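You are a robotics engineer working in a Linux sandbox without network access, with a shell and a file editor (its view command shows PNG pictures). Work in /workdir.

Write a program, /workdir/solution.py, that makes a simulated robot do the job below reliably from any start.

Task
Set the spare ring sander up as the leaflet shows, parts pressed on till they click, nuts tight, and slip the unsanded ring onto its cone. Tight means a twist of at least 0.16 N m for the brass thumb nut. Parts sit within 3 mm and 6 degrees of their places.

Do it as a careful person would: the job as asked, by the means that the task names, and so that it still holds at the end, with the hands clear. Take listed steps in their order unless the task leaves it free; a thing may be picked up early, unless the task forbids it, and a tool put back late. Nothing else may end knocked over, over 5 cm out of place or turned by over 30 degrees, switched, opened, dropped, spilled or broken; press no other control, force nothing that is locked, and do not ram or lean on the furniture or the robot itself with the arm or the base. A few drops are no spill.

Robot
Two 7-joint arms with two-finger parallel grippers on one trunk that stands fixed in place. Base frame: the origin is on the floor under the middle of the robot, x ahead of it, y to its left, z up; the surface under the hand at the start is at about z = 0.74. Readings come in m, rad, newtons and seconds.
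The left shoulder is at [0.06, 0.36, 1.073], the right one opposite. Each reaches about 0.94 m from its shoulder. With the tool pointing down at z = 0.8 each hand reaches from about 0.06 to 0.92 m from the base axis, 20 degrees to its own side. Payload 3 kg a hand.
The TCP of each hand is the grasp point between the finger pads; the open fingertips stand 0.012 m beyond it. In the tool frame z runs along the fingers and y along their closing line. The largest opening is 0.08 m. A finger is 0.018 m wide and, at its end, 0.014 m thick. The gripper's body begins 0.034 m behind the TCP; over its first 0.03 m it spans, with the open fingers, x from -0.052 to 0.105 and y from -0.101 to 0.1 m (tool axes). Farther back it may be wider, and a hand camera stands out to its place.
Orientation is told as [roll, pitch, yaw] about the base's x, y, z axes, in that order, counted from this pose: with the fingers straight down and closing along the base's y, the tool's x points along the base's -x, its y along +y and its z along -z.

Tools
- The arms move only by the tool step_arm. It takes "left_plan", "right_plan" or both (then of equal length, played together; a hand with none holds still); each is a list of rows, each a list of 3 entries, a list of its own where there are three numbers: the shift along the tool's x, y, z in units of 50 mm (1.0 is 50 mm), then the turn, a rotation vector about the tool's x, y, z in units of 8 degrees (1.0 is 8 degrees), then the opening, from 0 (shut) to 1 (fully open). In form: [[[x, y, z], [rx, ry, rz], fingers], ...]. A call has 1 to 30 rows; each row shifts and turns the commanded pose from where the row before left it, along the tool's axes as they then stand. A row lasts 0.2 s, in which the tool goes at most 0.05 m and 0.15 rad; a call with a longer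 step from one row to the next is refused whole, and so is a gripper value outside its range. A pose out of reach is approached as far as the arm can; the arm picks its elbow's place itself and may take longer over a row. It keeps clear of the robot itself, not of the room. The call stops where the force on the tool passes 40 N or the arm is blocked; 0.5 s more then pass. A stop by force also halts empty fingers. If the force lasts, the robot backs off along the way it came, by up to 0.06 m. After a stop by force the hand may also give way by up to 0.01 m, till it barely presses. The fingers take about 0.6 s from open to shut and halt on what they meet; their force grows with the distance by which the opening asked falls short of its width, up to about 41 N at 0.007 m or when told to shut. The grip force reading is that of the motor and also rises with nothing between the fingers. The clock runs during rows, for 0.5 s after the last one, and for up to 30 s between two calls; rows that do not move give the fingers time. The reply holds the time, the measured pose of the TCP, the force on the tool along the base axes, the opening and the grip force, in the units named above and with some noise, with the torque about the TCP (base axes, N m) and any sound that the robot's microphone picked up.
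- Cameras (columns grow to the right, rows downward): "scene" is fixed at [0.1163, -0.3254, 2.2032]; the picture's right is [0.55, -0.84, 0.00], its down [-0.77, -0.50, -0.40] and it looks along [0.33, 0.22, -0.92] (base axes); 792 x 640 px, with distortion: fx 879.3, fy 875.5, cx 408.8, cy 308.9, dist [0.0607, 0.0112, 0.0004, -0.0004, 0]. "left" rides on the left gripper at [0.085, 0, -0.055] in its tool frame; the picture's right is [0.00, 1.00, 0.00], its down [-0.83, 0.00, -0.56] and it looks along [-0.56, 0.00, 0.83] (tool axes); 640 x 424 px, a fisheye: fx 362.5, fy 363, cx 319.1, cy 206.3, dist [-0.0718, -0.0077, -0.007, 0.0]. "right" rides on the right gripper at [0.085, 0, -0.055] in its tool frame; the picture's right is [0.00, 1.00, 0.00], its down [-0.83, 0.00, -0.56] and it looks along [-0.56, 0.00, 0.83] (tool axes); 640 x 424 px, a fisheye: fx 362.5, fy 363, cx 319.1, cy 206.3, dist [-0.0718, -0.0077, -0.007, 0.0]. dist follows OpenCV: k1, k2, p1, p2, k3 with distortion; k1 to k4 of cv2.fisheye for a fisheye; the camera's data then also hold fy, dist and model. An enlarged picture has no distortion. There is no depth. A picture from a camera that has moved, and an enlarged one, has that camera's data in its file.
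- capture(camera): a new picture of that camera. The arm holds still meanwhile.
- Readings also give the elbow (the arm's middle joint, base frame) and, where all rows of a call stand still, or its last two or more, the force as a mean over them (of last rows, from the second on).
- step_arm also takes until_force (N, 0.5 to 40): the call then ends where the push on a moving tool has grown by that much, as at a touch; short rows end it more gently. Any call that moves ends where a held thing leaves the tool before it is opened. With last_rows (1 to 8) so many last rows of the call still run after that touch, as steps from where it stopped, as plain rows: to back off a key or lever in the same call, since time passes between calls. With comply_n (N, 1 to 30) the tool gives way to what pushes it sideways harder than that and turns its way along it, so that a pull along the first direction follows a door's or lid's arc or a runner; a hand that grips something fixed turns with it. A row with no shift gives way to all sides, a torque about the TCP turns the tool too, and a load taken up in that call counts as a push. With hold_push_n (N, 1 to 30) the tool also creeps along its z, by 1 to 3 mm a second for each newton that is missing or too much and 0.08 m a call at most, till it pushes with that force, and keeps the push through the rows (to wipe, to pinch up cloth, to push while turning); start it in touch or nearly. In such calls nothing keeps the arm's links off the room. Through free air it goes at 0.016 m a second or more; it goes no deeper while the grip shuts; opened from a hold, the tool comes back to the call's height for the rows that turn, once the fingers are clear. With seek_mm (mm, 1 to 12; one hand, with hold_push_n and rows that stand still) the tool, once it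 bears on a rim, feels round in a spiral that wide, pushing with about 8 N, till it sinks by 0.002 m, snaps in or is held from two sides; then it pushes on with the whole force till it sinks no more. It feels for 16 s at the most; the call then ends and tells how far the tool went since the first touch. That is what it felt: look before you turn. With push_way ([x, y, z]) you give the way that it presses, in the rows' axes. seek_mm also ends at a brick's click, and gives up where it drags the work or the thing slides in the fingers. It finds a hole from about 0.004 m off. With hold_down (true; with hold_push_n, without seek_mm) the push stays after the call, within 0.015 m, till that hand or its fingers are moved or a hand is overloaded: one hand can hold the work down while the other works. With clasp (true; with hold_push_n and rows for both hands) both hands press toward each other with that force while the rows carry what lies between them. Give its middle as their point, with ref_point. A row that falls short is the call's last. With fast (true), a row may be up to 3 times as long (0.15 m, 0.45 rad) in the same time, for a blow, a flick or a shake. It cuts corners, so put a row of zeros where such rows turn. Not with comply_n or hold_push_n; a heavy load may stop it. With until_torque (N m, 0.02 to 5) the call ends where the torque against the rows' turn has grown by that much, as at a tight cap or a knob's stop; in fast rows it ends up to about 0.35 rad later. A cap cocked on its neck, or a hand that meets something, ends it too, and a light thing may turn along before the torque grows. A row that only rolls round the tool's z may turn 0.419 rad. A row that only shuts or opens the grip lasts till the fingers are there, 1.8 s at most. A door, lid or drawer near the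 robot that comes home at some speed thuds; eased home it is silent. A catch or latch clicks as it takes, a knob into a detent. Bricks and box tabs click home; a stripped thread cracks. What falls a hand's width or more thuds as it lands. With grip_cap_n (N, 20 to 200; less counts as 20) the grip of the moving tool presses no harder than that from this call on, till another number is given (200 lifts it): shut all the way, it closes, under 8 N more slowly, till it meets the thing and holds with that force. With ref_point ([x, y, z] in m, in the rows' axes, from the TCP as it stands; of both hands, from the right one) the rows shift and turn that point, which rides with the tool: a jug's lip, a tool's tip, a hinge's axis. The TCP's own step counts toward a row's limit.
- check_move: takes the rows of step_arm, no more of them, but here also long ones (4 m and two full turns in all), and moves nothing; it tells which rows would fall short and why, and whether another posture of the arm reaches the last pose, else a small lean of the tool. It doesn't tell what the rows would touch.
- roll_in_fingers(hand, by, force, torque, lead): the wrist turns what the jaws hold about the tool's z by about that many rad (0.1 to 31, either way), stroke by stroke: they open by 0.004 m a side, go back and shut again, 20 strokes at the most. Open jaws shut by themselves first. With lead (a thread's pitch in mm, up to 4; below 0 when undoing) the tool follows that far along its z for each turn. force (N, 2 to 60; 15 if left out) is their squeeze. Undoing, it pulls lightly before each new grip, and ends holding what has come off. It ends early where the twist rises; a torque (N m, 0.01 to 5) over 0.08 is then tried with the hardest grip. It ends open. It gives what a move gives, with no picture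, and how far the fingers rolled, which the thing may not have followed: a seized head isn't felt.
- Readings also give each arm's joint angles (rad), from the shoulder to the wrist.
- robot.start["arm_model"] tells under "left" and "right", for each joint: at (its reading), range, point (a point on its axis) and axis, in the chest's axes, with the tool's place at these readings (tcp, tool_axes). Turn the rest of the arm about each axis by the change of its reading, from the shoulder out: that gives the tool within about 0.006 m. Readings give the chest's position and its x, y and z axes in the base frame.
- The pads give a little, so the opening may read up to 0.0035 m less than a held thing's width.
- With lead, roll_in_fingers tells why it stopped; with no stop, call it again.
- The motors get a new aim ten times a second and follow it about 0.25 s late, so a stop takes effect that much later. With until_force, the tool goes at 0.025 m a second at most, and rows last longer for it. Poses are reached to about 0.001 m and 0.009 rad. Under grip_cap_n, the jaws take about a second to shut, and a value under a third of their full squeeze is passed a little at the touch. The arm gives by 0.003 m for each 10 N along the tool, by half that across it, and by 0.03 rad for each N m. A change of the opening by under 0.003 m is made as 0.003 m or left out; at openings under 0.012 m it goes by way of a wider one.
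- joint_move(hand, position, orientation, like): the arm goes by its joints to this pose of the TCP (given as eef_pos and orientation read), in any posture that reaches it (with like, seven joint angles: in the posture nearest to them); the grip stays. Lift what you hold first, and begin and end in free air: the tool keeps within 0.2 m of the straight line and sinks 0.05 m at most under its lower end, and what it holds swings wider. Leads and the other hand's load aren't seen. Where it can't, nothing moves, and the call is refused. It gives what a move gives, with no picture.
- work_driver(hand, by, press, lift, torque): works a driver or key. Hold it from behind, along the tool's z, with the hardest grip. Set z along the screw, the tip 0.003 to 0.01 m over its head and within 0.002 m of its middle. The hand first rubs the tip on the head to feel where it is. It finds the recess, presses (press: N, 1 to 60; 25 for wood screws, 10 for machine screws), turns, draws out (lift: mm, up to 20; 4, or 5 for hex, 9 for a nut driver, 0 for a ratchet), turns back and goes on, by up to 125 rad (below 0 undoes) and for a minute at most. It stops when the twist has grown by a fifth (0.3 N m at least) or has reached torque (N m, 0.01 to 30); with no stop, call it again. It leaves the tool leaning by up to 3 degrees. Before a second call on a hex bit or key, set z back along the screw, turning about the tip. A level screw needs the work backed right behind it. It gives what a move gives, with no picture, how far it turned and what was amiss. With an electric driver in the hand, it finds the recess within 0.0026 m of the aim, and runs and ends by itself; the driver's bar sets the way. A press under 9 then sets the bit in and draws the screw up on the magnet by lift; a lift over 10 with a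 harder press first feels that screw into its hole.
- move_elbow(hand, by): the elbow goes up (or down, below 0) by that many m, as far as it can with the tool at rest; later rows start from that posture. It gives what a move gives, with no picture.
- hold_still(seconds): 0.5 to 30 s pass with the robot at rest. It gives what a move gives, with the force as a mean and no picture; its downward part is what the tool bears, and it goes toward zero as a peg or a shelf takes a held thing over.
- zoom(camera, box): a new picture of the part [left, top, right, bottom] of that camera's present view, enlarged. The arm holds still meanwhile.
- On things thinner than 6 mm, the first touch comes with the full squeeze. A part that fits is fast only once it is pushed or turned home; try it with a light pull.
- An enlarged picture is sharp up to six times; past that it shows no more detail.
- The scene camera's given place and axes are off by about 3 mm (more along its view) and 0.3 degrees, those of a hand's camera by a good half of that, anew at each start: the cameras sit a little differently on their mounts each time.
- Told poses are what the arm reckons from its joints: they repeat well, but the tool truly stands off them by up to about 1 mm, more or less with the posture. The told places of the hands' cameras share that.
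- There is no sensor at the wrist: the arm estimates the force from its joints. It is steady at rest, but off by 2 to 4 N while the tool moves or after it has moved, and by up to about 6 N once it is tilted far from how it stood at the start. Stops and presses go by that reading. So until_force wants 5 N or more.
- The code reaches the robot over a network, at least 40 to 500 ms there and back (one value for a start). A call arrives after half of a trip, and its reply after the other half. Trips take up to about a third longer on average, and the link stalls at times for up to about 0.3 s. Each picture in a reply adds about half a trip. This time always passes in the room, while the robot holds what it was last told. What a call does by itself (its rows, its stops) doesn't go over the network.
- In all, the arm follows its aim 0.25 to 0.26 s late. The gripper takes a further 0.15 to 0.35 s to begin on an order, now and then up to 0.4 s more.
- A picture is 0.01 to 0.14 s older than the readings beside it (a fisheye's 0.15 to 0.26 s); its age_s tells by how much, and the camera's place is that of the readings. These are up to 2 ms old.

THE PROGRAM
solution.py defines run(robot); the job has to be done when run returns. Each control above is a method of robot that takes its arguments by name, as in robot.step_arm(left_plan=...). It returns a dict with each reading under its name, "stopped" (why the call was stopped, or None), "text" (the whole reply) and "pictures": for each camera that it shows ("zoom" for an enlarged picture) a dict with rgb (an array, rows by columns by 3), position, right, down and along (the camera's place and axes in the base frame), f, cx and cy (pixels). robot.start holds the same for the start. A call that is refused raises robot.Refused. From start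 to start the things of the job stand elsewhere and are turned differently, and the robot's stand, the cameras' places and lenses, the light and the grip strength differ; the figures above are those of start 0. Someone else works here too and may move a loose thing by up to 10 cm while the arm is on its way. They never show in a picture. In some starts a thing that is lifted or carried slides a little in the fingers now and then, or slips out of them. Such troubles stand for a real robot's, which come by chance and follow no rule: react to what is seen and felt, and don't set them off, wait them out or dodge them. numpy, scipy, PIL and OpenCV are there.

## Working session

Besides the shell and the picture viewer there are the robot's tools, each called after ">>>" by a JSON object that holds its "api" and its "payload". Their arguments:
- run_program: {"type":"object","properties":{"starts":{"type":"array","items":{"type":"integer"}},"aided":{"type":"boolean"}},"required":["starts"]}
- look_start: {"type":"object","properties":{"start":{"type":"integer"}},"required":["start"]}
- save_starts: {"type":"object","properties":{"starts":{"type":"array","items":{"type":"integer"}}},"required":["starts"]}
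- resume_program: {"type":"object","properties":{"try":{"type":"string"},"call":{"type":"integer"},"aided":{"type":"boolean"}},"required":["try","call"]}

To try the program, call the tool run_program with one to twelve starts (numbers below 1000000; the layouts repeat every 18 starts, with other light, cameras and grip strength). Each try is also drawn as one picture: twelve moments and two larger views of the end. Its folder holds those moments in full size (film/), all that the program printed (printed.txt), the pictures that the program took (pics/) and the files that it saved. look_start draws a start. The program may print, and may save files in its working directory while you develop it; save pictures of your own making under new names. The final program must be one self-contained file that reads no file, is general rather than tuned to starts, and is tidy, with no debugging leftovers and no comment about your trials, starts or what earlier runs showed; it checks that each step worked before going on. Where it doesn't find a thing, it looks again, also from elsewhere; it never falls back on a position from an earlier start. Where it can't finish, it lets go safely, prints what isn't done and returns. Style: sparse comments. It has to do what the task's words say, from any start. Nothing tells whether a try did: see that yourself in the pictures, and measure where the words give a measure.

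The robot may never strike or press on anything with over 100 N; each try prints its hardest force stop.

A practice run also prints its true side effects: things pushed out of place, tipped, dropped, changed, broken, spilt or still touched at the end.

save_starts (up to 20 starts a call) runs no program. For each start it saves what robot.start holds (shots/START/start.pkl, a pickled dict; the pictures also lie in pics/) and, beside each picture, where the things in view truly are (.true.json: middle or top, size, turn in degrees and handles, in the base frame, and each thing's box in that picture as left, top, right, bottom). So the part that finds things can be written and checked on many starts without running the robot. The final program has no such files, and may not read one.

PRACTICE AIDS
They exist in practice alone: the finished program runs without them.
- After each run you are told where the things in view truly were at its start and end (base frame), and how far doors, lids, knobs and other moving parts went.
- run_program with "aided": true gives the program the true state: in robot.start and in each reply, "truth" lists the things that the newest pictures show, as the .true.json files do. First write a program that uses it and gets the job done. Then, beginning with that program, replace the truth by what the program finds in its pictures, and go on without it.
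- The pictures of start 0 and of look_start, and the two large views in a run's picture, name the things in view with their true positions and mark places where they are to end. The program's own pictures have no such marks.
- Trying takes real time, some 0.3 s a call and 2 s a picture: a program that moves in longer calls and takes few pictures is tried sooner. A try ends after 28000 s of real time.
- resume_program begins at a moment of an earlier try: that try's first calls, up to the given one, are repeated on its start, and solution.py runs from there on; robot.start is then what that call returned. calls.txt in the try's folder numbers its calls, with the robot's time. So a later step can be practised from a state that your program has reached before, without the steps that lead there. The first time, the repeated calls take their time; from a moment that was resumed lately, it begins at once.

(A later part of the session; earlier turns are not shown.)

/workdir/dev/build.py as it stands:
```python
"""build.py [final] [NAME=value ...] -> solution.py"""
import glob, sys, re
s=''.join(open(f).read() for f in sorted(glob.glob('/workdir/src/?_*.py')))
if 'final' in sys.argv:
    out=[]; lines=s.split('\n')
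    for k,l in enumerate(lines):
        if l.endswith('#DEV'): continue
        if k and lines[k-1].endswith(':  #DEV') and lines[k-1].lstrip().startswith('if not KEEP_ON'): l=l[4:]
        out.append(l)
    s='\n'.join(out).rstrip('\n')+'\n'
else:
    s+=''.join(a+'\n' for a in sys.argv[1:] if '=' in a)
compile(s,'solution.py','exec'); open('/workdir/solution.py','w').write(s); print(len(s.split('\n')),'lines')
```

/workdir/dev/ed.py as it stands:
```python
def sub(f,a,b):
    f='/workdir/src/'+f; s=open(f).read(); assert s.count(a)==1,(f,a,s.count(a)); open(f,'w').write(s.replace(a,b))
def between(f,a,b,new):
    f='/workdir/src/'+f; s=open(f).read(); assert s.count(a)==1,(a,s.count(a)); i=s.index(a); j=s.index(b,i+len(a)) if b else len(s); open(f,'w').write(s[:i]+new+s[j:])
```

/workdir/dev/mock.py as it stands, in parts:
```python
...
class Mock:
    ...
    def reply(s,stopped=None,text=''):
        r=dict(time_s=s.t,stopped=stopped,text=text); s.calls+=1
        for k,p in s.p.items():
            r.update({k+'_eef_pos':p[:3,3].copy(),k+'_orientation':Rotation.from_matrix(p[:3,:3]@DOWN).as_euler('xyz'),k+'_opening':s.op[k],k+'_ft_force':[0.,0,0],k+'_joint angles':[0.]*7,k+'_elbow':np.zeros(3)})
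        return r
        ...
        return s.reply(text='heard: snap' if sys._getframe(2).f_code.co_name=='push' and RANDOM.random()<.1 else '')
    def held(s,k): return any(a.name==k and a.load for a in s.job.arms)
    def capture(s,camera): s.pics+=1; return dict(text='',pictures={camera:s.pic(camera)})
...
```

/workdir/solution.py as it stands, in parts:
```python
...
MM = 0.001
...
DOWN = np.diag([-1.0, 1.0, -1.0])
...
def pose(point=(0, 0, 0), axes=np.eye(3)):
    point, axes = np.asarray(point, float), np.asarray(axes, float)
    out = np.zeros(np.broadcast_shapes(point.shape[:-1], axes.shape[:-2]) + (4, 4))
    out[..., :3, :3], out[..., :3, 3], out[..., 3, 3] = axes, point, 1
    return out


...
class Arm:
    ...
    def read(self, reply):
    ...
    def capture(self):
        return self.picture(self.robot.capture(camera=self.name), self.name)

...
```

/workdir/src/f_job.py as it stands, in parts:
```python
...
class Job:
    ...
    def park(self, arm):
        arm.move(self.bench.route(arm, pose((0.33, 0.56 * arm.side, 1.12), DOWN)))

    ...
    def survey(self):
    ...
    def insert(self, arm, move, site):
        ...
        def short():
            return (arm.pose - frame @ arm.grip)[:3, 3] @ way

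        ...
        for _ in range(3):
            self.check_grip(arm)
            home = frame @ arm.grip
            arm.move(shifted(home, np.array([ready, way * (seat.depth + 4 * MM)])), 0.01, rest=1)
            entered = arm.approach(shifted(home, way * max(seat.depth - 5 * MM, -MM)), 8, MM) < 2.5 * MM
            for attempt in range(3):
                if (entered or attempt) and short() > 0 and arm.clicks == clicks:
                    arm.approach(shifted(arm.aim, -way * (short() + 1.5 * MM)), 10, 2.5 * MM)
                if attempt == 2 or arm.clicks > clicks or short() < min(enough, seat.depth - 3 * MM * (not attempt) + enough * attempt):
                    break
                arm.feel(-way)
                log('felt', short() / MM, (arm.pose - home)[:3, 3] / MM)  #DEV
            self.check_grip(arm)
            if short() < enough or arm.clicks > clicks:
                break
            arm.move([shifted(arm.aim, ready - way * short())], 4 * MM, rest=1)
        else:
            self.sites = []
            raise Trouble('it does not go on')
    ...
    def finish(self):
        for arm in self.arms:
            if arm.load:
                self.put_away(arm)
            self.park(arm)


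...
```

```bash
cd /workdir; cat src/a_core.py src/c_vision.py; ls; ls dev | tr '\n' ' '; nproc
```

```text
"""Sets the spare ring sander up as its leaflet shows and slips the unsanded ring onto the cone."""
import itertools
from contextlib import suppress

import cv2
import numpy as np
from scipy.spatial.transform import Rotation

MM = 0.001
DEG = np.pi / 180
X, Y, Z = np.eye(3)
DOWN = np.diag([-1.0, 1.0, -1.0])
RANDOM = np.random.default_rng(0)


# ---------------------------------------------------------------- poses

def turn(vector):
    return Rotation.from_rotvec(np.array(vector, float)).as_matrix()


def turn_of(matrix):
    return Rotation.from_matrix(np.array(matrix[..., :3, :3])).as_rotvec()


def pose(point=(0, 0, 0), axes=np.eye(3)):
    point, axes = np.asarray(point, float), np.asarray(axes, float)
    out = np.zeros(np.broadcast_shapes(point.shape[:-1], axes.shape[:-2]) + (4, 4))
    out[..., :3, :3], out[..., :3, 3], out[..., 3, 3] = axes, point, 1
    return out


def shifted(frame, by):
    return pose(by) @ frame


def nudge(six):
    return pose(six[:3], turn(six[3:6]))


def apply(frame, points):
    return points @ np.swapaxes(frame[..., :3, :3], -1, -2) + frame[..., None, :3, 3]


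def unit(vector):
    return vector / (np.linalg.norm(vector, axis=-1, keepdims=True) + 1e-12)


def across(vector, way):
    return vector - way * (vector * way).sum(-1, keepdims=True)


def swing(start, end):
    """The shortest rotation vector that takes one direction to another."""
    axis = np.cross(start, end)
    return unit(axis) * np.arctan2(np.linalg.norm(axis, axis=-1), (start * end).sum(-1))[..., None]


inverse = np.linalg.inv
length = np.linalg.norm


# ---------------------------------------------------------------- shapes

class Shape:
    """A profile of (radius, height) corners, anticlockwise, swept round a core rectangle; all in mm.

    With no core it is a turned part. A corner's third number rounds it or, below 0, bevels it."""

    def __init__(self, corners, core=(0, 0), at=(0, 0, 0), axes=np.eye(3), seen=True):
        profile, self.sharp = [], []
        for k, (*corner, ease) in enumerate((*corner, 0)[:3] for corner in corners):
            back, on = (unit(np.subtract(corners[j][:2], corner)) for j in (k - 1, (k + 1) % len(corners)))
            for angle in np.linspace(0, np.pi / 2, 5 if ease > 0 else 2 if ease else 1):
                profile.append(corner + abs(ease) * (back * (1 - np.sin(angle)) + on * (1 - np.cos(angle))))
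                self.sharp.append(ease <= 0)
        self.profile, self.core = np.array(profile) * MM, np.array(core) * MM
        self.frame, self.seen = pose(np.array(at) * MM, axes), seen
        self.inner = self.profile[:, 0] <= -self.core.min()
        radius, (low, high) = self.profile[:, 0].max(), np.sort(self.profile[:, 1])[[0, -1]]
        middle = apply(self.frame, np.array([[0, 0, (low + high) / 2]]))[0]
        half = np.abs(axes) @ np.r_[self.core + radius, (high - low) / 2]
        self.low, self.high = middle - half, middle + half

    def distance(self, points):
        local = (points - self.frame[:3, 3]) @ self.frame[:3, :3]
        off = np.abs(local[..., :2]) - self.core
        radius = np.hypot(*np.moveaxis(np.maximum(off, 0), -1, 0)) + np.minimum(off.max(-1), 0)
        height = local[..., 2]
        nearest, inside = np.full(height.shape, np.inf), np.zeros(height.shape, bool)
        for k, (r, h) in enumerate(self.profile):
            if self.inner[k] and self.inner[k - 1]:
                continue
            dr, dh = self.profile[k - 1] - (r, h)
            a, b = radius - r, height - h
            along = np.clip((a * dr + b * dh) / (dr * dr + dh * dh), 0, 1)
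            nearest = np.minimum(nearest, (a - along * dr) ** 2 + (b - along * dh) ** 2)
            if dh:
                inside ^= ((b >= 0) != (b >= dh)) & (a < b * dr / dh)
        return np.where(inside, -1, 1) * np.sqrt(nearest)

    def outline(self, radius, step):
        """Points of the core's rim and their outward normals, about `step` apart at that radius."""
        bases, normals = [], []
        corners = self.core * [(1, 1), (-1, 1), (-1, -1), (1, -1)]
        for k in range(4):
            count = int(np.ceil(max(radius, 0) * np.pi / 2 / step))
            angle = (k + (np.arange(count) + 0.5) / max(count, 1)) * np.pi / 2
            side = corners[(k + 1) % 4] - corners[k]
            share = (np.arange(n := int(np.ceil(length(side) / step))) + 0.5) / max(n, 1)
            angle = np.r_[angle, np.full(n, (k + 1) * np.pi / 2)]
            bases.append(corners[k] + np.r_[np.zeros(count), share][:, None] * side)
            normals.append(np.c_[np.cos(angle), np.sin(angle)])
        return np.vstack(bases), np.vstack(normals)

    def skin(self, step):
        points = []
        for k in range(len(self.profile)):
            if not (self.inner[k] and self.inner[k - 1]):
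                count = int(np.ceil(length(self.profile[k] - self.profile[k - 1]) / step))
                for radius, height in np.linspace(self.profile[k], self.profile[k - 1], count, endpoint=False):
                    if radius >= 0 and radius + self.core.max() > 0:
                        bases, normals = self.outline(radius, step)
                        points.append(np.c_[bases + radius * normals, np.full(len(bases), height)])
        return apply(self.frame, np.vstack(points))

    def edges(self, eye, step):
        """Points and tangents of the creases, and of the contours seen from `eye`."""
        eye = (eye - self.frame[:3, 3]) @ self.frame[:3, :3]

        def facing(k, bases, normals):
            (r0, h0), (r1, h1) = self.profile[k - 1], self.profile[k % len(self.profile)]
            return (h1 - h0) * ((normals * (bases - eye[:2])).sum(1) + r0) - (r1 - r0) * (h0 - eye[2])

        found = []
        fine_bases, fine_normals = self.outline(0.02, 0.0012)
        for k in np.flatnonzero(~self.inner):
            (r0, h0), (r1, h1) = self.profile[k - 1], self.profile[k]
            bases, normals = self.outline(r1, step)
            keep = self.sharp[k] | (facing(k, bases, normals) * facing(k + 1, bases, normals) < 0)
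            level = np.ones(keep.sum())
            found.append((np.c_[(bases + r1 * normals)[keep], h1 * level],
                          np.c_[normals[keep, ::-1] * (-1, 1), 0 * level]))
            if not self.inner[k - 1]:
                side = facing(k, fine_bases, fine_normals)
                for i in np.flatnonzero(side * np.roll(side, 1) < 0):
                    share = side[i] / (side[i] - side[i - 1])
                    normal = unit(fine_normals[i] + share * (fine_normals[i - 1] - fine_normals[i]))
                    found.append(line(np.r_[fine_bases[i] + r0 * normal, h0],
                                      np.r_[fine_bases[i] + r1 * normal, h1], step))
        points, tangents = (np.vstack(each) for each in zip(*found))
        return apply(self.frame, points), tangents @ self.frame[:3, :3].T


class Lines:
    """Edges, as chains of points in mm, of something whose body is not modelled."""
    seen, low, high = True, np.full(3, np.inf), np.full(3, -np.inf)

    def __init__(self, *chains):
        self.chains = [np.array(chain, float) * MM for chain in chains]

    def skin(self, step):
        return np.zeros((0, 3))

    def edges(self, eye, step):
        found = [line(*ends, step) for chain in self.chains for ends in zip(chain, chain[1:])]
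        return tuple(np.vstack(each) for each in zip(*found))


def line(start, end, step):
    count = max(1, round(length(end - start) / step))
    share = (np.arange(count)[:, None] + 0.5) / count
    return start + share * (end - start), np.tile(unit(end - start), (count, 1))


def block(one, other, corner=0.0, top=0.0, bottom=0.0, **more):
    x, y, z = np.abs(np.subtract(one, other)) / 2
    return Shape([(-x - y, -z), (corner, -z, bottom), (corner, z, top), (-x - y, z)],
                 (x - corner, y - corner), np.add(one, other) / 2, **more)


def tube(radius, bore, width, bevel=0.6, bore_bevel=0.8):
    half = width / 2
    return Shape([(bore, -half, -bore_bevel), (radius, -half, -bevel), (radius, half, -bevel), (bore, half, -bore_bevel)])


def circle(middle, radius):
    return [np.add(middle, (radius * np.cos(angle), radius * np.sin(angle), 0)) for angle in np.arange(21) * 18 * DEG]


def patch(place, level, radius):
    return np.vstack([circle((*place[:2], level), radius * share)[::3] for share in (0.2, 0.6, 1)])


def skin(shapes, step):
    return np.vstack([shape.skin(step) for shape in shapes])


def distance(shapes, frame, points, within=0.03):
    """Distance of points from shapes that stand at `frame`; beyond `within` it is not worked out."""
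    local = (points.reshape(-1, 3) - frame[:3, 3]) @ frame[:3, :3]
    out = np.full(len(local), within)
    low, high = local.min(0, initial=np.inf) - within, local.max(0, initial=-np.inf) + within
    for shape in shapes:
        if (shape.low < high).all() and (shape.high > low).all():
            near = ((local > shape.low - within) & (local < shape.high + within)).all(1)
            if near.any():
                out[near] = np.minimum(out[near], shape.distance(local[near]))
    return out.reshape(points.shape[:-1])


# ---------------------------------------------------------------- pictures

CAMERA = pose((0.085, 0, -0.055), np.c_[Y, (-0.8267, 0, -0.5627), (-0.5627, 0, 0.8267)])
BLUR = 0.15


class Picture:
    def __init__(self, data):
        self.rgb = np.asarray(data['rgb'], np.float32)
        self.told = pose(data['position'], Rotation.from_matrix(
            np.c_[data['right'], data['down'], data['along']]).as_matrix())
        self.focal = np.array([data['f'], data.get('fy', data['f'])])
        self.centre = np.array([data['cx'], data['cy']])
        self.fisheye = data['dist'] if data.get('model') == 'fisheye' else None
        self.frame = self.told
        self.hiders = []

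    def project(self, points):
        """Pixels of points given in the camera's axes."""
        flat, depth = points[..., :2], points[..., 2:]
        if self.fisheye is None:
            return flat / np.maximum(depth, 1e-4) * self.focal + self.centre
        angle = np.arctan2(length(flat, axis=-1, keepdims=True), depth)
        angle = np.minimum(angle, 1.2)
        bent = angle * (1 + sum(k * angle ** (2 * i + 2) for i, k in enumerate(self.fisheye)))
        return unit(flat) * bent * self.focal + self.centre

    def pixels(self, points):
        return self.project(apply(inverse(self.frame), points))

    def holds(self, pixels, margin=3):
        return ((pixels > margin) & (pixels < np.array(self.rgb.shape[1::-1]) - 1 - margin)).all(-1)

    def colours(self, pixels, image=None):
        pixels = pixels.astype(np.float32)
        return cv2.remap(self.rgb if image is None else image, pixels[..., 0], pixels[..., 1],
                         cv2.INTER_LINEAR, borderMode=cv2.BORDER_REPLICATE)

    def likeness(self, colours):
        """How much each pixel looks like a colour, or like one of several, from 0 to 1."""
        light = np.log(cv2.GaussianBlur(self.rgb, (0, 0), 0.8) + 6)
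        tints = np.dstack([light.mean(2), light[..., 0] - light[..., 1], light[..., 2] - light[..., 1]])
        warmth = tints[..., 1] - tints[..., 2]
        low, high = np.percentile(warmth, (65, 95))
        wood = np.median(tints[(warmth >= low) & (warmth <= high)], axis=0)
        misses = [(((tints - wood - tint) / spread) ** 2).sum(2) for tint, spread in np.reshape(colours, (-1, 2, 3))]
        return (1 / (1 + np.min(misses, 0) ** 2 / 4)).astype(np.float32)

    def uncovered(self, solids):
        """1 at the pixels that none of the solids covers."""
        free = np.ones(self.rgb.shape[:2], np.float32)
        for shapes, frame in [*solids, *self.hiders]:
            points = apply(inverse(self.frame) @ frame, skin(shapes, 5 * MM))
            pixels = self.project(points)
            shown = self.holds(pixels, -60) & (points[:, 2] > 0.01)
            for pixel, span in zip(pixels[shown], length(points[shown], axis=1)):
                cv2.circle(free, pixel.astype(int).tolist(), int(1 + 4 * MM * self.focal[0] / span), 0, -1)
        return free


def edge_maps(picture, solids, scale):
    """For eight directions, how plainly an edge runs that way near each pixel of the shrunk picture."""
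    def shrunk(image):
        return cv2.resize(image, None, fx=scale, fy=scale, interpolation=cv2.INTER_AREA)

    small = shrunk(np.sqrt(picture.rgb + 8) * 16)
    down, right = np.gradient(cv2.GaussianBlur(small - 0.5 * small.mean(2, keepdims=True), (0, 0), 0.7), axis=(0, 1))
    slopes = np.array([length(down * np.cos(angle) - right * np.sin(angle), axis=2) for angle in np.arange(8) * np.pi / 8])
    slopes = np.maximum(slopes - np.roll(slopes, 4, 0), 0) * (slopes / (slopes.max(0) + 1e-6)) ** 4
    maps = np.array([cv2.GaussianBlur(cv2.dilate(each / (each + 3), np.ones((3, 3))), (0, 0), 1) for each in slopes])
    free = shrunk(picture.uncovered(solids))
    return (maps - maps.mean(0)) * free + 0.1 * (1 - free)


def guesses(pictures, kind, place, solids):
    """Rough frames of a part within 3 cm of a place on the bench, best first; its edges are tried in every turn."""
    cell = kind.size / 25 + 0.3 * MM
    xs = np.arange(-0.03, 0.03, cell)
    offsets = np.stack(np.meshgrid(xs, xs, np.arange(0, 0.022, 2 * cell)), -1).reshape(-1, 3)
    frames = [kind.standing(axes, place) for axes in kind.postures]
    scores = np.zeros((len(frames), len(offsets)), np.float32) - 3 * offsets[:, 2]
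    for picture in pictures:
        middle, eye = frames[0][None, :3, 3], picture.frame[:3, 3]
        scale = min(1, length(middle - eye) / picture.focal[0] / cell * 1.5)
        shifts = np.round((picture.pixels(middle + offsets) - picture.pixels(middle)) * scale).astype(int)
        pad, maps = np.abs(shifts).max(), edge_maps(picture, solids, scale)
        size = np.array(maps.shape[:0:-1])
        maps = np.pad(maps, ((0, 0), (2 * pad, 2 * pad), (2 * pad, 2 * pad)))
        for score, frame in zip(scores, frames):
            points, tangents = shown_edges(kind.shapes, (inverse(frame) @ picture.frame)[:3, 3], kind.size / 6)
            pixels = picture.pixels(apply(frame, points))
            along = picture.pixels(apply(frame, points + 1e-4 * tangents)) - pixels
            ways = np.round(np.arctan2(along[:, 1], along[:, 0]) * 8 / np.pi).astype(int) % 8
            corners = np.clip(pixels * scale, -pad, size + pad - 1).astype(int) + pad
            met = sum(maps[way, v:v + 2 * pad + 1, u:u + 2 * pad + 1] for way, (u, v) in zip(ways, corners))
            score += met[shifts[:, 1] + pad, shifts[:, 0] + pad] / (len(points) + 25)
    found = []
    for k in np.argsort(-scores.max(1)):
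        frame = shifted(frames[k], offsets[scores[k].argmax()])
        points = apply(frame, kind.points)
        if all(distance(kind.shapes, other, points).max() > 2 * cell for other in found) and len(found) < 7:
            found.append(frame)
    return found


def spot(views, half, low, high, yaws, cell=3 * MM):
    """Patches of that half size on the level plane between two corners: (score, place, yaw), best first.
    `views` are (picture, likeness, uncovered)."""
    rim = 12 * MM
    pad = int(length(half + rim) / cell) + 1
    xs, ys = (np.arange(-pad, (high[k] - low[k]) / cell + pad) * cell + low[k] for k in (0, 1))
    grid = np.stack(np.broadcast_arrays(xs[:, None], ys, low[2]), -1)
    met, seen = np.zeros((2, *grid.shape[:2]), np.float32)
    for picture, likeness, free in views:
        pixels = picture.pixels(grid)
        steep = unit(picture.frame[:3, 3] - grid)[..., 2]
        weight = picture.holds(pixels) * picture.colours(pixels, free) * steep ** 4
        met, seen = met + weight * picture.colours(pixels, likeness), seen + weight
    share = (met / (seen + 0.02)).astype(np.float32)
    around = np.stack(np.meshgrid(*[np.arange(-pad, pad + 1) * cell] * 2, indexing='ij'), -1)
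    scores = []
    for yaw in yaws:
        beyond = (np.abs(around @ turn(Z * yaw)[:2, :2]) - half).max(-1)
        inside, outside = beyond < 0, (beyond > cell) & (beyond < rim + cell)
        scores.append(cv2.filter2D(share, -1, inside / inside.sum() - outside / outside.sum())[pad:-pad, pad:-pad])
    best = np.max(scores, axis=0)
    size = 2 * int(max(half) / cell) + 5
    peaks = np.argwhere((best >= cv2.dilate(best, np.ones((size, size)))) & (best > 0.12))
    found = [(best[i, j], grid[i + pad, j + pad], yaws[np.argmax([score[i, j] for score in scores])]) for i, j in peaks]
    return sorted(found, key=lambda each: -each[0])


def label_upright(picture, frame):
    """The capacitor's frame, turned so that its print, if in view, stands upright on the -x face."""
    def print_shown(frame):
        if unit(picture.frame[:3, 3] - frame[:3, 3]) @ frame[:3, 0] > -0.3:
            return 0
        face = np.stack(np.broadcast_arrays(-13, np.linspace(-11, 11, 60), np.linspace(6.5, 10.5, 8)[:, None]), -1) * MM
        upper, lower = (np.log(picture.colours(picture.pixels(apply(frame, face * (1, 1, s)))).mean(2) + 6).std()
                        for s in (1, -1))
        return upper - 2 * lower

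    options = [frame @ pose(axes=turn(axis * np.pi)) for axis in (0 * X, X, Y, Z)]
    best = max(options, key=print_shown)
    return best if print_shown(best) > 0.1 else frame


def in_view(points, eye, solids, margin):
    """Which points no solid hides from `eye`, or comes within `margin` of hiding."""
    ways, spans = unit(eye - points), length(eye - points, axis=1)
    gone, clear = np.full(len(points), 0.6 * MM), np.ones(len(points), bool)
    while (going := np.flatnonzero(clear & (gone < np.minimum(spans, 0.25)))).size:
        ahead = points[going] + ways[going] * gone[going, None]
        room = np.full(len(going), 0.03)
        for shapes, frame in solids:
            room = np.minimum(room, distance(shapes, frame, ahead))
        clear[going] = room > np.minimum(margin, 0.1 * gone[going] - 0.2 * MM)
        gone[going] += np.maximum(room + 0.5 * MM, np.minimum(0.4 * gone[going], 2 * MM))
    return clear


def shown_edges(shapes, eye, step):
    points, tangents = (np.vstack(each) for each in zip(*(shape.edges(eye, step) for shape in shapes if shape.seen)))
    keep = in_view(points, eye, [(shapes, np.eye(4))], -0.15 * MM)
    return points[keep], tangents[keep]


class Sight:
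    """A solid in a picture; `place` gives its frame and the camera's from the unknowns of a fit."""

    def __init__(self, picture, shapes, place, hiders=(), step=1.5 * MM):
        self.picture, self.shapes, self.place, self.step = picture, shapes, place, step
        self.hiders = [*hiders, *picture.hiders]

    def edges(self, frame, camera):
        points, tangents = shown_edges(self.shapes, (inverse(frame) @ camera)[:3, 3], self.step)
        keep = self.picture.holds(self.picture.project(apply(inverse(camera) @ frame, points)))
        keep[keep] = in_view(apply(frame, points[keep]), camera[:3, 3], self.hiders, 0.001)
        return points[keep], tangents[keep]

    def measure(self, unknowns, spread):
        """For each edge point: its motion per unknown, and the offsets (m) and strengths of edges near it."""
        def pixels(points, values):
            frame, camera = self.place(values)
            return self.picture.project(apply(inverse(camera) @ frame, points))

        frame, camera = self.place(unknowns)
        points, tangents = self.edges(frame, camera)
        if not len(points):
            return np.zeros((0, len(unknowns))), np.zeros((0, 6)), np.zeros((0, 6)), np.zeros(0)
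        at = pixels(points, unknowns)
        along = unit(pixels(points + 1e-4 * tangents, unknowns) - at)
        normal = along[:, ::-1] * (1, -1)
        pixel = length(apply(frame, points) - camera[:3, 3], axis=1) / self.picture.focal[0]
        motion = np.zeros((len(points), len(unknowns)))
        for k in np.flatnonzero(spread):
            moved = pixels(points, unknowns + 1e-5 * (np.arange(len(unknowns)) == k)) - at
            motion[:, k] = (moved * normal).sum(1) * pixel / 1e-5
        reach = int(np.clip(2.5 * np.median(length(motion * spread, axis=1) / pixel), 12, 200))
        steps = np.arange(-reach, reach + 1)
        strips = sum(self.picture.colours((at + side * along)[:, None] + steps[:, None] * normal[:, None])
                     for side in (-3, -1.5, 0, 1.5, 3)) / 5
        strips = cv2.GaussianBlur(np.sqrt(strips + 8) * 16, (7, 1), 1.0)
        change = (strips[:, 2:] - strips[:, :-2]) / 2
        grey = change.mean(2)
        slope = np.sqrt(grey ** 2 + 3 * ((change - grey[..., None]) ** 2).sum(2))
        before, here, after = slope[:, :-2], slope[:, 1:-1], slope[:, 2:]
        peaks = np.where((here > before) & (here >= after), here ** 2 / (here ** 2 + 4), 0)
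        offsets = steps[2:-2] + 0.5 * (after - before) / np.maximum(2 * here - before - after, 1e-6)
        best = np.argsort(-peaks * (1 - 0.3 * np.abs(steps[2:-2]) / reach), axis=1)[:, :6]
        offsets, peaks = (np.take_along_axis(each, best, 1) for each in (offsets, peaks))
        return motion, np.clip(offsets, -reach, reach) * pixel[:, None], peaks, pixel


def fit(sights, sigma, rounds=3):
    """The unknowns that lay the solids' edges on those of the pictures, and the share of edges met."""
    sigma = np.array(sigma, float)
    stiffness = np.maximum(sigma, 1e-9) ** -2.0
    unknowns, spread = np.zeros(len(sigma)), sigma
    for stage in range(rounds + 1):
        motion, offsets, strengths, pixel = (
            np.concatenate(each) for each in zip(*(sight.measure(unknowns, spread) for sight in sights)))
        if len(motion) < 12:
            return unknowns, 0.0
        wander, fine = np.median(length(motion * spread, axis=1)), np.maximum(0.12 * MM, 1.2 * pixel)

        def best(steps, slack, count, every=1):
            miss = ((steps @ motion[::every].T)[..., None] - offsets[::every]) / slack[::every, None]
            met = (strengths[::every] / (1 + miss.astype(np.float32) ** 2)).max(2).mean(1)
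            return steps[np.argsort(0.004 * (unknowns + steps) ** 2 @ stiffness - met)[:count]]

        steps = np.zeros((1, len(sigma)))
        if stage < rounds:
            trials = RANDOM.normal(size=(1200, len(sigma))) * spread
            steps = np.r_[steps, best(trials, np.maximum(0.2 * wander, pixel), 20, len(motion) // 200 + 1)]
        for loose in np.geomspace(max(1, 0.3 * wander / np.median(fine)), 1, 7):
            miss = offsets - (steps @ motion.T)[..., None]
            trust = strengths / (1 + (miss / (loose * fine[:, None])) ** 2) ** 2
            pick = trust.argmax(2)[..., None]
            miss, trust = (np.take_along_axis(each, pick, 2)[..., 0] for each in (miss, trust))
            weight = trust / (loose * fine) ** 2 * min(1, 40 * len(sights) / len(motion))
            steps += np.linalg.solve(motion.T * weight[:, None] @ motion + np.diag(stiffness),
                                     ((weight * miss) @ motion - (unknowns + steps) * stiffness)[..., None])[..., 0]
        step = best(steps, 1.5 * fine, 1)[0]
        unknowns, spread = unknowns + step, spread * 0.4
    miss = (offsets - (motion @ step)[:, None]) / np.maximum(0.35 * MM, 1.5 * pixel)[:, None]
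    return unknowns, float((strengths * (np.abs(miss) < 1)).max(1).mean())


def locate(pictures, shapes, frame, sigma, about=None, hiders=(), step=1.5 * MM):
    """Fits a solid near `frame`; sigma gives its freedom in mm and degrees along and round the axes of `about`.

    Its size is left a little free, as edges never lie quite where they seem to."""
    about = pose(frame[:3, 3]) if about is None else about
    rest = inverse(about) @ frame
    points = skin(shapes, 0.02)
    middle, half = (points.mean(0), np.ptp(points, axis=0) / 2) if len(points) else (0 * Z, np.ones(3))

    def place(values):
        swell = values[6:] / half
        return about @ nudge(values) @ rest @ pose(-middle * swell, np.diag(1 + swell))

    def sight(picture):
        return Sight(picture, shapes, lambda values: (place(values), picture.frame), hiders, step)

    values, share = fit([sight(picture) for picture in pictures], np.r_[sigma, [BLUR] * 3] * np.repeat([MM, DEG, MM], 3))
    audit(pictures, shapes, about @ nudge(values) @ rest, values, share, sigma)  #DEV
    return about @ nudge(values) @ rest, share


def recognise(pictures, kind, place, solids):
    """The share of edges seen and the frame of the best match for a part near a place on the bench."""
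    loose = kind.size / MM / 12

    def tried(guess):
        frame, share = locate(pictures, kind.shapes, guess, [1 + loose] * 3 + [5] * 3, hiders=solids)
        points = apply(frame, kind.points[::len(kind.points) // 40 + 1])
        shown = np.mean([each.holds(each.pixels(points)) & in_view(points, each.frame[:3, 3], solids + each.hiders, 0)
                         for each in pictures])
        return share * min(1, shown / 0.6), frame

    share, frame = max(map(tried, guesses(pictures, kind, place, solids)), key=lambda each: each[0])
    level, lift = kind.lying(frame, place[2]), apply(frame, kind.points)[:, 2].min() - place[2]
    if apart(frame, level)[1] < 8 * DEG and lift < 4 * MM:
        return share, locate(pictures, kind.shapes, level, (loose, loose, 0.3, 0, 0, 2), hiders=solids)[0]
    return share, shifted(frame, Z * max(0, -lift))
dev
pics
runs
shots
solution.py
src
src_013
src_014
src_016
start0
a.py build.py drops.py e1.py e2.py e3.py e4.py e5.py e6.py e7.py e8.py ed.py ev.py ev2.py ins.py lib0.py meas.py mock.py mont.py pics.py pp.sh q.py sec.py show.py sol.py st.py t1.py t10.py t11.py t12.py t13.py t14.py t15.py t16.py t17.py t18.py t19.py t2.py t20.py t21.py t22.py t23.py t24.py t25.py t26.py t27.py t28.py t29.py t3.py t30.py t31.py t32.py t33.py t34.py t35.py t36.py t37.py t38.py t39.py t4.py t40.py t41.py t42.py t43.py t44.py t5.py t6.py t7.py t8.py t9.py tool.py tr.py x1.py x2.py 2
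```

```bash
cd /workdir/dev && export OMP_NUM_THREADS=1 OPENBLAS_NUM_THREADS=1
python - <<'E'
from ed import *
sub('f_job.py',"""                if attempt == 2 or arm.clicks > clicks or short() < min(enough, seat.depth - 3 * MM * (not attempt) + enough * attempt):
                    break
""","""                past_rim = attempt or short() < seat.depth - 3 * MM
                if attempt == 2 or arm.clicks > clicks or (past_rim and short() < enough):
                    break
""")
s=open('mock.py').read()
s=s.replace("    def held(s,k)","""    def joint_move(s,hand,position,orientation,like): s.p[hand]=pose(position,DOWN); s.t+=4; return s.reply()
    def held(s,k)""")
open('mock.py','w').write(s)
E
head -20 t11.py; grep -n "sol" t11.py | head; 
cat > x3.py <<'E'

def run(robot):
    job=Job(robot); right,left=job.arms
    def show(tag,r,arm):
        print(tag, r['time_s'], r['stopped'], np.round(r[arm.name+'_eef_pos'],4), np.round(r[arm.name+'_orientation'],3), r[arm.name+'_joint angles'], r[arm.name+'_opening'], [l for l in r['text'].splitlines() if not l.startswith(('left_','right_','chest','time_s','truth'))])
    job.park(right)
    try:
        r=robot.joint_move(hand='left',position=[.68,.42,1.14],orientation=[0,0,0],like=PLAIN_POSTURE); show('plain',r,left); left.read(r); left.aim=left.pose
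    except robot.Refused as e: print('refused',e)
    job.park(left); print('parked',left.pose[:3,3],left.wound)
    try:
        r=robot.joint_move(hand='left',position=[.5,.45,1.14],orientation=[0,0,0],like=[2.2,-1.1,-2.05,1.64,-.63,1.38,-2.18]); show('wind',r,left); left.read(r); left.aim=left.pose
    except robot.Refused as e: print('refused',e)
    print('wound',left.wound)
    try: job.park(left)
    except Trouble as e: print(e)
    print('parked',left.pose[:3,3],left.wound)
    try:
        r=robot.joint_move(hand='left',position=[.68,.42,1.14],orientation=[0,0,0],like=PLAIN_POSTURE); show('plain',r,left); left.read(r); left.aim=left.pose
    except robot.Refused as e: print('refused',e)
    job.park(left)
    try:
        r=robot.joint_move(hand='right',position=[.68,-.42,1.14],orientation=[0,0,0],like=PLAIN_POSTURE); show('plain',r,right); right.read(r); right.aim=right.pose
    except robot.Refused as e: print('refused',e)
    job.survey()
    job.finish()
E
python build.py KEEP_ON=False; cat x3.py >> ../solution.py
```

```text
from tool import *
import sol
NAMES={'black capacitor':CAPACITOR,'capacitor cover':COVER,'brass thumb nut':NUT,'blue dust pan':PAN}
class FA(Arm):
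    def __init__(s,side): s.side=side; s.name='LR'[side<0]; s.aim=pose((.33,.56*side,1.12),DOWN); s.load=None; s.gap=s.opening=.08; s.shoulder=SHOULDER*(1,side,1)
    pose=property(lambda s:s.aim,lambda s,v:setattr(s,'aim',v))
def alltruth(n):
    out=[]
    for cam in ('scene','left','right'):
        for t in json.load(open(f'/workdir/shots/{n}/pics/000_{cam}.true.json'))['things']:
            if not any(t['name']==o['name'] and length(np.subtract(t['centre'],o['centre']))<.005 for o in out): out.append(t)
    if n==2: out.append(dict(name='black capacitor',centre=[.879,.148,.753],yaw=YAW2))
    if n==17: out.append(dict(name='brass thumb nut',centre=[.804,.103,.748],yaw=0))
    return out
YAW2=175.4
LEAF={0:(.11,-.3),1:(.11,-.26),2:(.115,-.25),3:(.085,-.33),4:(.087,-.363),5:(.085,-.26),6:(.1,-.37),7:(.1,-.37),8:(.11,-.28),9:(.066,-.374),10:(.09,-.25),11:(.07,-.33),12:(.1,-.35),13:(.09,-.33),14:(.085,-.376),15:(.09,-.27),16:(.1,-.33),17:(.08,-.38)}
def world(n):
    b=Bench(); b.motor=Fof(n); b.leaflets=[b.motor@pose((*LEAF[n],0))]; ts=alltruth(n)
    for p in b.parts:
        if p.seat.pocket is not None: p.frame=b.motor@p.seat.pocket
2:import sol
42:        s+=f' {desc(st[1])}s{np.arccos(-(st[1]@inverse(a.grip))[2,2])/DEG:.0f}c{b.clearance(a,np.array(st[:3]),.023,b.solids(p)).min()*1000:.0f}@{np.round((p.frame-b.motor)[:2,3]*1000)}'
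1776 lines
```

>>> {"api": "run_program", "payload": {"starts": [39], "aided": true}}

```text
start 39: the program ran to its end; ended at 78 s after 38 calls; force stops 0; side effects: none; picture: runs/017_start39/film.png
truly, at the start (base frame, m): blue dust pan middle [0.746, -0.48, 0.758], turned -98.0 degrees; unsanded ring middle [0.612, -0.43, 0.759], turned 90.0 degrees; steel flange middle [0.612, 0.07, 0.765], turned -90.0 degrees; emery drum middle [0.612, 0.255, 0.774], turned -90.0 degrees; hard felt wheel middle [0.612, 0.13, 0.772], turned -90.0 degrees; steel flange middle [0.612, 0.195, 0.765], turned -90.0 degrees; capacitor cover middle [0.638, 0.371, 0.761], turned 38.0 degrees; steel taper middle [0.612, -0.127, 0.76], turned -118.0 degrees; sandpaper cone middle [0.612, -0.28, 0.761], turned 90.0 degrees; brass clamp ring middle [0.612, -0.375, 0.762], turned -180.0 degrees; black locking collar middle [0.612, 0.005, 0.761], turned 0.0 degrees; black capacitor middle [0.695, 0.138, 0.753], turned -176.0 degrees; brass thumb nut middle [0.917, 0.166, 0.748], turned 8.0 degrees; brass thumb nut middle [0.485, 0.186, 0.748], turned 68.0 degrees
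truly, at the end (base frame, m): blue dust pan middle [0.746, -0.48, 0.758], turned -98.0 degrees; unsanded ring middle [0.612, -0.43, 0.759], turned 90.0 degrees; steel flange middle [0.612, 0.07, 0.765], turned -90.0 degrees; emery drum middle [0.612, 0.255, 0.774], turned -90.0 degrees; hard felt wheel middle [0.612, 0.13, 0.772], turned -90.0 degrees; steel flange middle [0.612, 0.195, 0.765], turned -90.0 degrees; capacitor cover middle [0.638, 0.371, 0.761], turned 38.0 degrees; steel taper middle [0.612, -0.127, 0.76], turned -118.0 degrees; sandpaper cone middle [0.612, -0.28, 0.761], turned 90.0 degrees; brass clamp ring middle [0.612, -0.375, 0.762], turned -180.0 degrees; black locking collar middle [0.612, 0.005, 0.761], turned 0.0 degrees; black capacitor middle [0.695, 0.138, 0.753], turned -176.0 degrees; brass thumb nut middle [0.917, 0.166, 0.748], turned 8.0 degrees; brass thumb nut middle [0.485, 0.186, 0.748], turned 68.0 degrees
plain 4.6 None [0.6802 0.4199 1.1397] [-0.003 -0.002 -0.002] [0.072, 0.199, -0.188, 1.637, 0.042, 1.307, -0.124] 0.08 []
parked [0.3298 0.5592 1.1216] False
wind 10.3 None [0.4995 0.4508 1.1399] [-0.002 -0.002  0.002] [0.138, -0.361, -0.302, 2.257, -0.11, 1.232, -0.108] 0.08 []
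wound False
parked [0.3307 0.5592 1.1206] False
plain 16.6 None [0.6797 0.4212 1.1404] [0.002 0.002 0.   ] [0.101, 0.201, -0.222, 1.635, 0.044, 1.311, -0.127] 0.08 []
plain 22.3 None [ 0.6801 -0.4208  1.1404] [-0.001 -0.004 -0.004] [0.089, 0.199, -0.206, 1.637, 0.04, 1.306, -0.119] 0.08 []
```

```bash
cd /workdir/runs; ls -d 016_start39; grep -n " l \[" 016_start39/calls.log | awk '{print}' | sed -E 's/ F \[[^]]*\]//; s/ elbow.*//' | awk 'NR>8 && NR<40' | cut -c1-150; head -5 016_start39/calls.txt | cut -c1-200; cat 017_start39/calls.log | sed -E 's/ F \[[^]]*\]//; s/ elbow.*//' | grep -v picture | cut -c1-160 | tail -32
```

```text
016_start39
56:106 42 l [858.0 132.8 850.3] 30/-20 op 79.4 q [0.62 1.19 -0.56 0.96 0.30 0.86 0.79] room 0.98
59:117 44 l [518.0 205.1 863.1] 30/34 op 79.4 q [0.59 0.42 -0.41 2.10 0.57 1.22 0.34] room 1.57
62:120 46 l [461.0 171.7 866.5] 30/0 op 79.4 q [0.92 0.10 -0.47 2.59 0.10 0.47 0.89] room 0.74
65:136 48 l [693.1 140.0 824.3] -86/-30 op 49.6 q [0.12 0.68 0.16 1.81 0.73 0.62 -1.86] room 1.14
68:138 50 l [692.7 138.9 773.2] -86/-30 op 49.6 q [0.14 0.79 0.15 1.76 0.78 0.56 -1.92] room 1.08
70:140 51 l [693.4 139.5 763.3] -86/-30 op 49.6 q [0.14 0.81 0.16 1.75 0.78 0.55 -1.93] room 1.07
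71:141 52 l [693.4 139.5 763.3] -86/-30 op 39.7 q [0.14 0.81 0.16 1.75 0.78 0.55 -1.93] room 1.07
72:143 53 l [693.4 139.5 763.3] -86/-30 op 39.7 q [0.14 0.81 0.16 1.75 0.78 0.55 -1.93] room 1.07
73:144 54 l [693.5 139.5 823.3] -86/-30 op 39.7 q [0.14 0.68 0.14 1.81 0.74 0.62 -1.85] room 1.15
75:150 55 l [722.3 219.9 822.3] 60/50 op 39.7 q [0.12 1.03 -0.17 1.19 0.87 1.54 0.72] room 1.25
78:152 57 l [722.4 220.3 773.8] 60/49 op 39.7 q [0.12 1.12 -0.16 1.14 0.86 1.49 0.71] room 1.26
80:155 58 l [722.2 220.2 763.7] 60/49 op 39.7 q [0.12 1.14 -0.16 1.12 0.86 1.49 0.71] room 1.26
81:156 59 l [722.2 220.2 763.7] 60/49 op 49.6 q [0.12 1.14 -0.16 1.12 0.86 1.49 0.71] room 1.27
82:158 60 l [722.5 220.5 824.1] 60/49 op 49.6 q [0.14 1.02 -0.20 1.20 0.87 1.53 0.73] room 1.23
84:169 61 l [786.8 -34.8 1016.6] -90/-30 op 79.7 q [0.35 0.95 0.10 0.85 0.43 1.17 -1.30] room 0.62
87:172 63 l [786.9 9.70 939.3] -90/-30 op 79.7 q [0.31 0.91 0.08 1.10 0.52 1.00 -1.47] room 1.42
90:178 65 l [726.4 205.8 827.6] 150/-30 op 35.8 q [0.21 1.14 0.12 0.85 -0.23 1.66 -3.34] room 0.21
93:190 67 l [731.0 94.3 1000.6] -50/1/15 op 79.7 q [0.44 0.74 -0.19 1.14 0.35 1.44 -0.66] room 1.58
94:196 68 l [786.4 -15.8 978.7] 90/30 op 79.7 q [0.56 0.95 -0.34 0.97 0.83 1.17 1.65] room 0.29
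97:198 70 l [735.0 39.3 964.2] 90/30 op 79.7 q [0.65 0.69 -0.39 1.45 0.89 1.04 1.45] room 0.46
100:204 72 l [728.5 206.4 826.5] -37/30 op 36.2 q [0.43 1.15 -0.30 0.88 0.07 1.62 -0.43] room 0.74
103:206 74 l [727.5 207.2 775.7] -37/30 op 36.2 q [0.41 1.24 -0.28 0.84 0.07 1.57 -0.41] room 0.61
105:208 75 l [727.9 207.0 766.5] -37/30 op 36.2 q [0.41 1.26 -0.28 0.82 0.07 1.57 -0.41] room 0.54
106:210 76 l [727.9 206.9 766.6] -37/30 op 25.9 q [0.41 1.26 -0.28 0.82 0.07 1.57 -0.41] room 0.54
107:212 77 l [727.9 206.9 766.6] -37/30 op 25.9 q [0.41 1.26 -0.28 0.82 0.07 1.57 -0.41] room 0.54
108:213 78 l [727.9 207.0 826.1] -37/30 op 25.9 q [0.42 1.14 -0.29 0.89 0.06 1.62 -0.43] room 0.78
110:221 79 l [784.9 -40.4 950.4] 90/30 op 25.9 q [0.56 1.01 -0.28 0.92 0.81 1.12 1.67] room 0.27
111:222 80 l [784.8 -40.7 950.2] 90/30 op 25.9 q [0.56 1.01 -0.28 0.92 0.81 1.12 1.67] room 0.27
114:224 82 l [784.9 -41.0 941.4] 89/30 op 25.9 q [0.55 1.04 -0.27 0.89 0.80 1.14 1.68] room 0.27
115:227 83 l [784.9 -40.8 935.4] 89/30 op 25.9 q [0.55 1.04 -0.27 0.89 0.80 1.13 1.67] room 0.28
117:230 85 l [786.3 -40.7 934.5] 89/30 op 25.9 q [0.55 1.04 -0.27 0.89 0.80 1.12 1.67] room 0.28
1 2.7 s step_arm
2 4.9 s step_arm
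3 6.5 s step_arm
4 7.5 s step_arm
5 7.9 s zoom
8 3 l [329.8 559.2 1121.6] -0/0 op 80.0 q [-0.18 -0.77 -0.37 2.58 -0.27 1.30 -0.38] room 1.74
10 4 l [499.5 450.8 1139.9] 0/-0 op 80.0 q [0.14 -0.36 -0.30 2.26 -0.11 1.23 -0.11] room 1.77
13 5 l [330.7 559.2 1120.6] -0/0 op 80.0 q [-0.07 -0.79 -0.45 2.58 -0.33 1.32 -0.32] room 1.74
13 off [0.70 -0.78 0.63] 0.21
17 6 l [679.7 421.2 1140.4] -0/0 op 80.0 q [0.10 0.20 -0.22 1.64 0.04 1.31 -0.13] room 1.69
20 7 l [329.6 559.4 1118.7] 0/-0 op 80.0 q [-0.17 -0.77 -0.38 2.59 -0.27 1.29 -0.38] room 1.75
20 off [-0.38 -0.62 -1.34] 0.34
22 8 r [680.1 -420.8 1140.4] -0/-0 op 80.0 q [0.09 0.20 -0.21 1.64 0.04 1.31 -0.12] room 1.70
25 9 r [330.3 -560.6 1120.7] 1/0 op 80.0 q [-0.18 -0.76 -0.37 2.58 -0.26 1.30 -0.40] room 1.74
25 off [0.26 -0.56 0.70] 0.61
28 10 l [679.8 419.7 1140.4] -0/0 op 80.0 q [0.08 0.20 -0.19 1.63 0.04 1.32 -0.12] room 1.68
31 11 l [633.9 359.7 1133.2] 0/25 op 80.0 q [0.12 0.36 -0.15 1.38 0.04 1.84 -0.03] room 1.16
31 off [0.05 -0.31 -1.05] 0.17
32 12 l [634.3 360.1 1133.8] -0/25 op 24.3 q [0.12 0.36 -0.15 1.37 0.04 1.84 -0.03] room 1.16
33 13 l [634.3 360.1 1133.8] -0/25 op 24.3 q [0.12 0.36 -0.15 1.37 0.04 1.84 -0.03] room 1.16
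35 15 l [634.2 360.1 1133.8] -0/25 op 79.4 q [0.12 0.36 -0.15 1.37 0.04 1.84 -0.03] room 1.16
36 16 l [634.3 360.1 1133.8] -0/25 op 79.4 q [0.12 0.36 -0.15 1.37 0.04 1.84 -0.03] room 1.16
41 20 l [634.0 30.2 1134.3] -0/25 op 79.4 q [0.43 0.79 0.04 0.70 0.18 2.04 0.52] room 0.24
41 off [0.23 0.19 0.08] 0.30
45 22 l [330.1 560.5 1118.0] 0/-0 op 79.4 q [-0.03 -0.82 -0.50 2.58 -0.36 1.32 -0.29] room 1.75
48 23 r [680.9 -419.8 1140.4] -0/0 op 80.0 q [0.06 0.20 -0.18 1.63 0.04 1.31 -0.12] room 1.69
50 24 r [632.1 -360.4 1134.3] -0/25 op 80.0 q [0.11 0.36 -0.14 1.38 0.04 1.84 -0.03] room 1.16
52 25 r [632.1 -360.5 1134.2] -0/25 op 24.3 q [0.11 0.36 -0.14 1.38 0.04 1.84 -0.03] room 1.16
53 26 r [632.1 -360.5 1134.2] -0/25 op 24.3 q [0.11 0.36 -0.14 1.38 0.04 1.84 -0.03] room 1.16
55 28 r [632.1 -360.5 1134.2] -0/25 op 79.7 q [0.11 0.36 -0.14 1.38 0.04 1.84 -0.03] room 1.16
56 29 r [632.1 -360.5 1134.2] -0/25 op 79.7 q [0.11 0.36 -0.14 1.38 0.04 1.84 -0.03] room 1.16
66 33 r [776.0 -49.0 985.8] 0/-0 op 79.7 q [0.42 0.91 -0.02 0.90 0.02 1.33 0.40] room 0.83
66 off [-0.68 1.23 0.46] 0.23
71 35 r [780.4 -42.8 985.8] -60/0 op 79.7 q [0.49 0.96 -0.16 0.81 0.14 1.38 1.42] room 0.52
76 37 r [330.3 -560.7 1119.5] 0/-0 op 79.7 q [0.12 -0.88 -0.60 2.56 -0.46 1.38 -0.20] room 1.74
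76 off [0.34 -0.75 -0.55] 0.26
77 38 l [330.0 560.2 1119.9] -0/0 op 79.4 q [-0.02 -0.81 -0.49 2.57 -0.36 1.33 -0.30] room 1.74
```

```bash
cd /workdir/runs; sed -E 's/ F \[[^]]*\]//; s/ elbow.*//' 016_start39/calls.log | grep " l \[" | awk '{ for(i=1;i<=NF;i++) if($i=="q"){v=substr($(i+1),2)+0; if (v>1.6||v<-1.6) print} }' | head -12 | cut -c1-150
```

```text
294 111 l [646.1 378.7 831.4] -142/-30 op 57.0 q [2.19 -1.13 -2.05 1.64 -0.63 1.38 -2.18] room 0.84
296 113 l [645.4 377.0 781.5] -142/-30 op 57.0 q [2.22 -1.20 -2.11 1.61 -0.68 1.32 -2.19] room 0.82
298 114 l [645.6 377.5 771.5] -142/-30 op 57.0 q [2.22 -1.22 -2.12 1.61 -0.69 1.31 -2.19] room 0.82
300 115 l [645.6 377.5 771.5] -142/-30 op 47.0 q [2.22 -1.22 -2.12 1.61 -0.69 1.31 -2.19] room 0.82
301 116 l [645.6 377.6 771.5] -142/-30 op 47.0 q [2.22 -1.22 -2.12 1.61 -0.69 1.31 -2.19] room 0.82
303 117 l [645.5 377.2 830.8] -142/-30 op 47.0 q [2.18 -1.13 -2.05 1.64 -0.63 1.38 -2.18] room 0.84
308 118 l [765.4 21.6 1060.7] -98/-28 op 47.0 q [2.86 -1.23 -1.71 1.02 -0.80 1.35 -1.02] room 1.46
310 120 l [765.9 18.9 1057.9] -97/-29 op 47.0 q [2.86 -1.32 -1.59 1.01 -0.94 1.40 -0.97] room 1.48
316 121 l [774.8 17.0 1038.6] -94/-29 op 47.0 q [2.86 -1.33 -1.62 1.03 -0.94 1.33 -0.93] room 1.48
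323 122 l [782.5 12.3 1019.7] -91/-30 op 47.0 q [2.86 -1.38 -1.61 1.03 -0.99 1.28 -0.89] room 1.45
325 123 l [784.5 12.8 1015.5] -90/-30 op 47.0 q [2.86 -1.36 -1.64 1.04 -0.97 1.25 -0.88] room 1.45
328 124 l [786.6 10.8 1009.5] -89/-30 op 47.0 q [2.85 -1.42 -1.58 1.04 -1.06 1.26 -0.84] room 1.45
```

```bash
cd /workdir/dev && sed -n 115,119p ../runs/016_start39/calls.txt; python build.py KEEP_ON=False; cat >> ../solution.py <<'E'

def run(robot):
    robot.start['pictures']={k:robot.capture(camera=k)['pictures'][k] for k in ('left','right')}
    job=Job(robot); right,left=job.arms; left.gap=0
    print('wound',left.wound)
    job.park(left); print('parked',left.pose[:3,3],left.wound)
    try:
        r=robot.joint_move(hand='left',position=[.68,.42,1.14],orientation=[0,0,0],like=PLAIN_POSTURE); print(r['text'])
    except robot.Refused as e: print('refused',e)
E
```

```text
115 299.7 s step_arm
116 301.2 s step_arm
117 302.8 s step_arm
118 307.9 s step_arm
119 308.1 s zoom
1776 lines
```

>>> {"api": "resume_program", "payload": {"try": "016_start39", "call": 117, "aided": true}}

```text
start 39: the program ran to its end; ended at 312 s after 4 calls; force stops 0; side effects: sd cover is still touched; picture: runs/018_start39/film.png
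truly, at the start (base frame, m): blue dust pan middle [0.746, -0.48, 0.758], turned -98.0 degrees; unsanded ring middle [0.612, -0.43, 0.759], turned 90.0 degrees; steel flange middle [0.612, 0.07, 0.765], turned -90.0 degrees; emery drum middle [0.612, 0.255, 0.774], turned -90.0 degrees; hard felt wheel middle [0.612, 0.13, 0.772], turned -90.0 degrees; steel flange middle [0.612, 0.195, 0.765], turned -90.0 degrees; capacitor cover middle [0.638, 0.371, 0.761], turned 38.0 degrees; steel taper middle [0.612, -0.127, 0.76], turned -118.0 degrees; sandpaper cone middle [0.612, -0.28, 0.761], turned 90.0 degrees; brass clamp ring middle [0.612, -0.375, 0.762], turned -180.0 degrees; black locking collar middle [0.612, 0.005, 0.761], turned 0.0 degrees; black capacitor middle [0.695, 0.138, 0.753], turned -176.0 degrees; brass thumb nut middle [0.917, 0.166, 0.748], turned 8.0 degrees; brass thumb nut middle [0.485, 0.186, 0.748], turned 68.0 degrees
truly, at the end (base frame, m): blue dust pan middle [0.746, -0.48, 0.758], turned -98.0 degrees; unsanded ring middle [0.612, -0.43, 0.759], turned 90.0 degrees; steel flange middle [0.612, 0.07, 0.765], turned -90.0 degrees; emery drum middle [0.612, 0.255, 0.774], turned -90.0 degrees; hard felt wheel middle [0.612, 0.13, 0.772], turned -90.0 degrees; steel flange middle [0.612, 0.195, 0.765], turned -90.0 degrees; capacitor cover middle [0.683, 0.42, 1.127], turned -180.0 degrees; steel taper middle [0.612, -0.127, 0.76], turned -118.0 degrees; sandpaper cone middle [0.612, -0.28, 0.761], turned 90.0 degrees; brass clamp ring middle [0.612, -0.375, 0.762], turned -180.0 degrees; black locking collar middle [0.612, 0.005, 0.761], turned 0.0 degrees; black capacitor middle [0.787, -0.05, 0.918], turned 90.0 degrees;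 brass thumb nut middle [0.485, 0.186, 0.748], turned 68.0 degrees; largest turquoise ring middle [0.662, 0.498, 0.746], turned -66.0 degrees; large plain band middle [0.602, 0.524, 0.745], turned -50.0 degrees; large beaded band middle [0.664, 0.569, 0.747], turned -48.0 degrees
wound True
parked [0.33   0.5605 1.1206] False
time_s: 312.2
left_eef_pos: [0.6799, 0.4198, 1.1398]
left_orientation: [-0.002, 0.0, -0.002]
left_ft_force: [-1.2, 0.7, -1.3]
left_ft_torque: [-0.3, -0.12, 0.04]
left_opening: 0.047
left_gripper_force: 39.3
left_joint angles: [0.07, 0.199, -0.185, 1.639, 0.038, 1.307, -0.122]
left_elbow: [0.203, 0.3651, 1.367]
right_eef_pos: [0.3295, -0.5597, 1.1189]
right_orientation: [0.0, 0.0, -0.004]
right_ft_force: [0.1, 2.1, -0.9]
right_ft_torque: [-0.15, 0.13, 0.08]
right_opening: 0.0
right_gripper_force: 30.1
right_joint angles: [0.068, -0.853, -0.564, 2.573, -0.424, 1.36, -0.227]
right_elbow: [-0.1289, -0.417, 1.3328]
chest position: [-0.0001, -0.0, 1.0731]
chest axes: [[1.0, -0.0002, 0.0], [0.0002, 1.0, -0.0001], [0.0, 0.0001, 1.0]]
```

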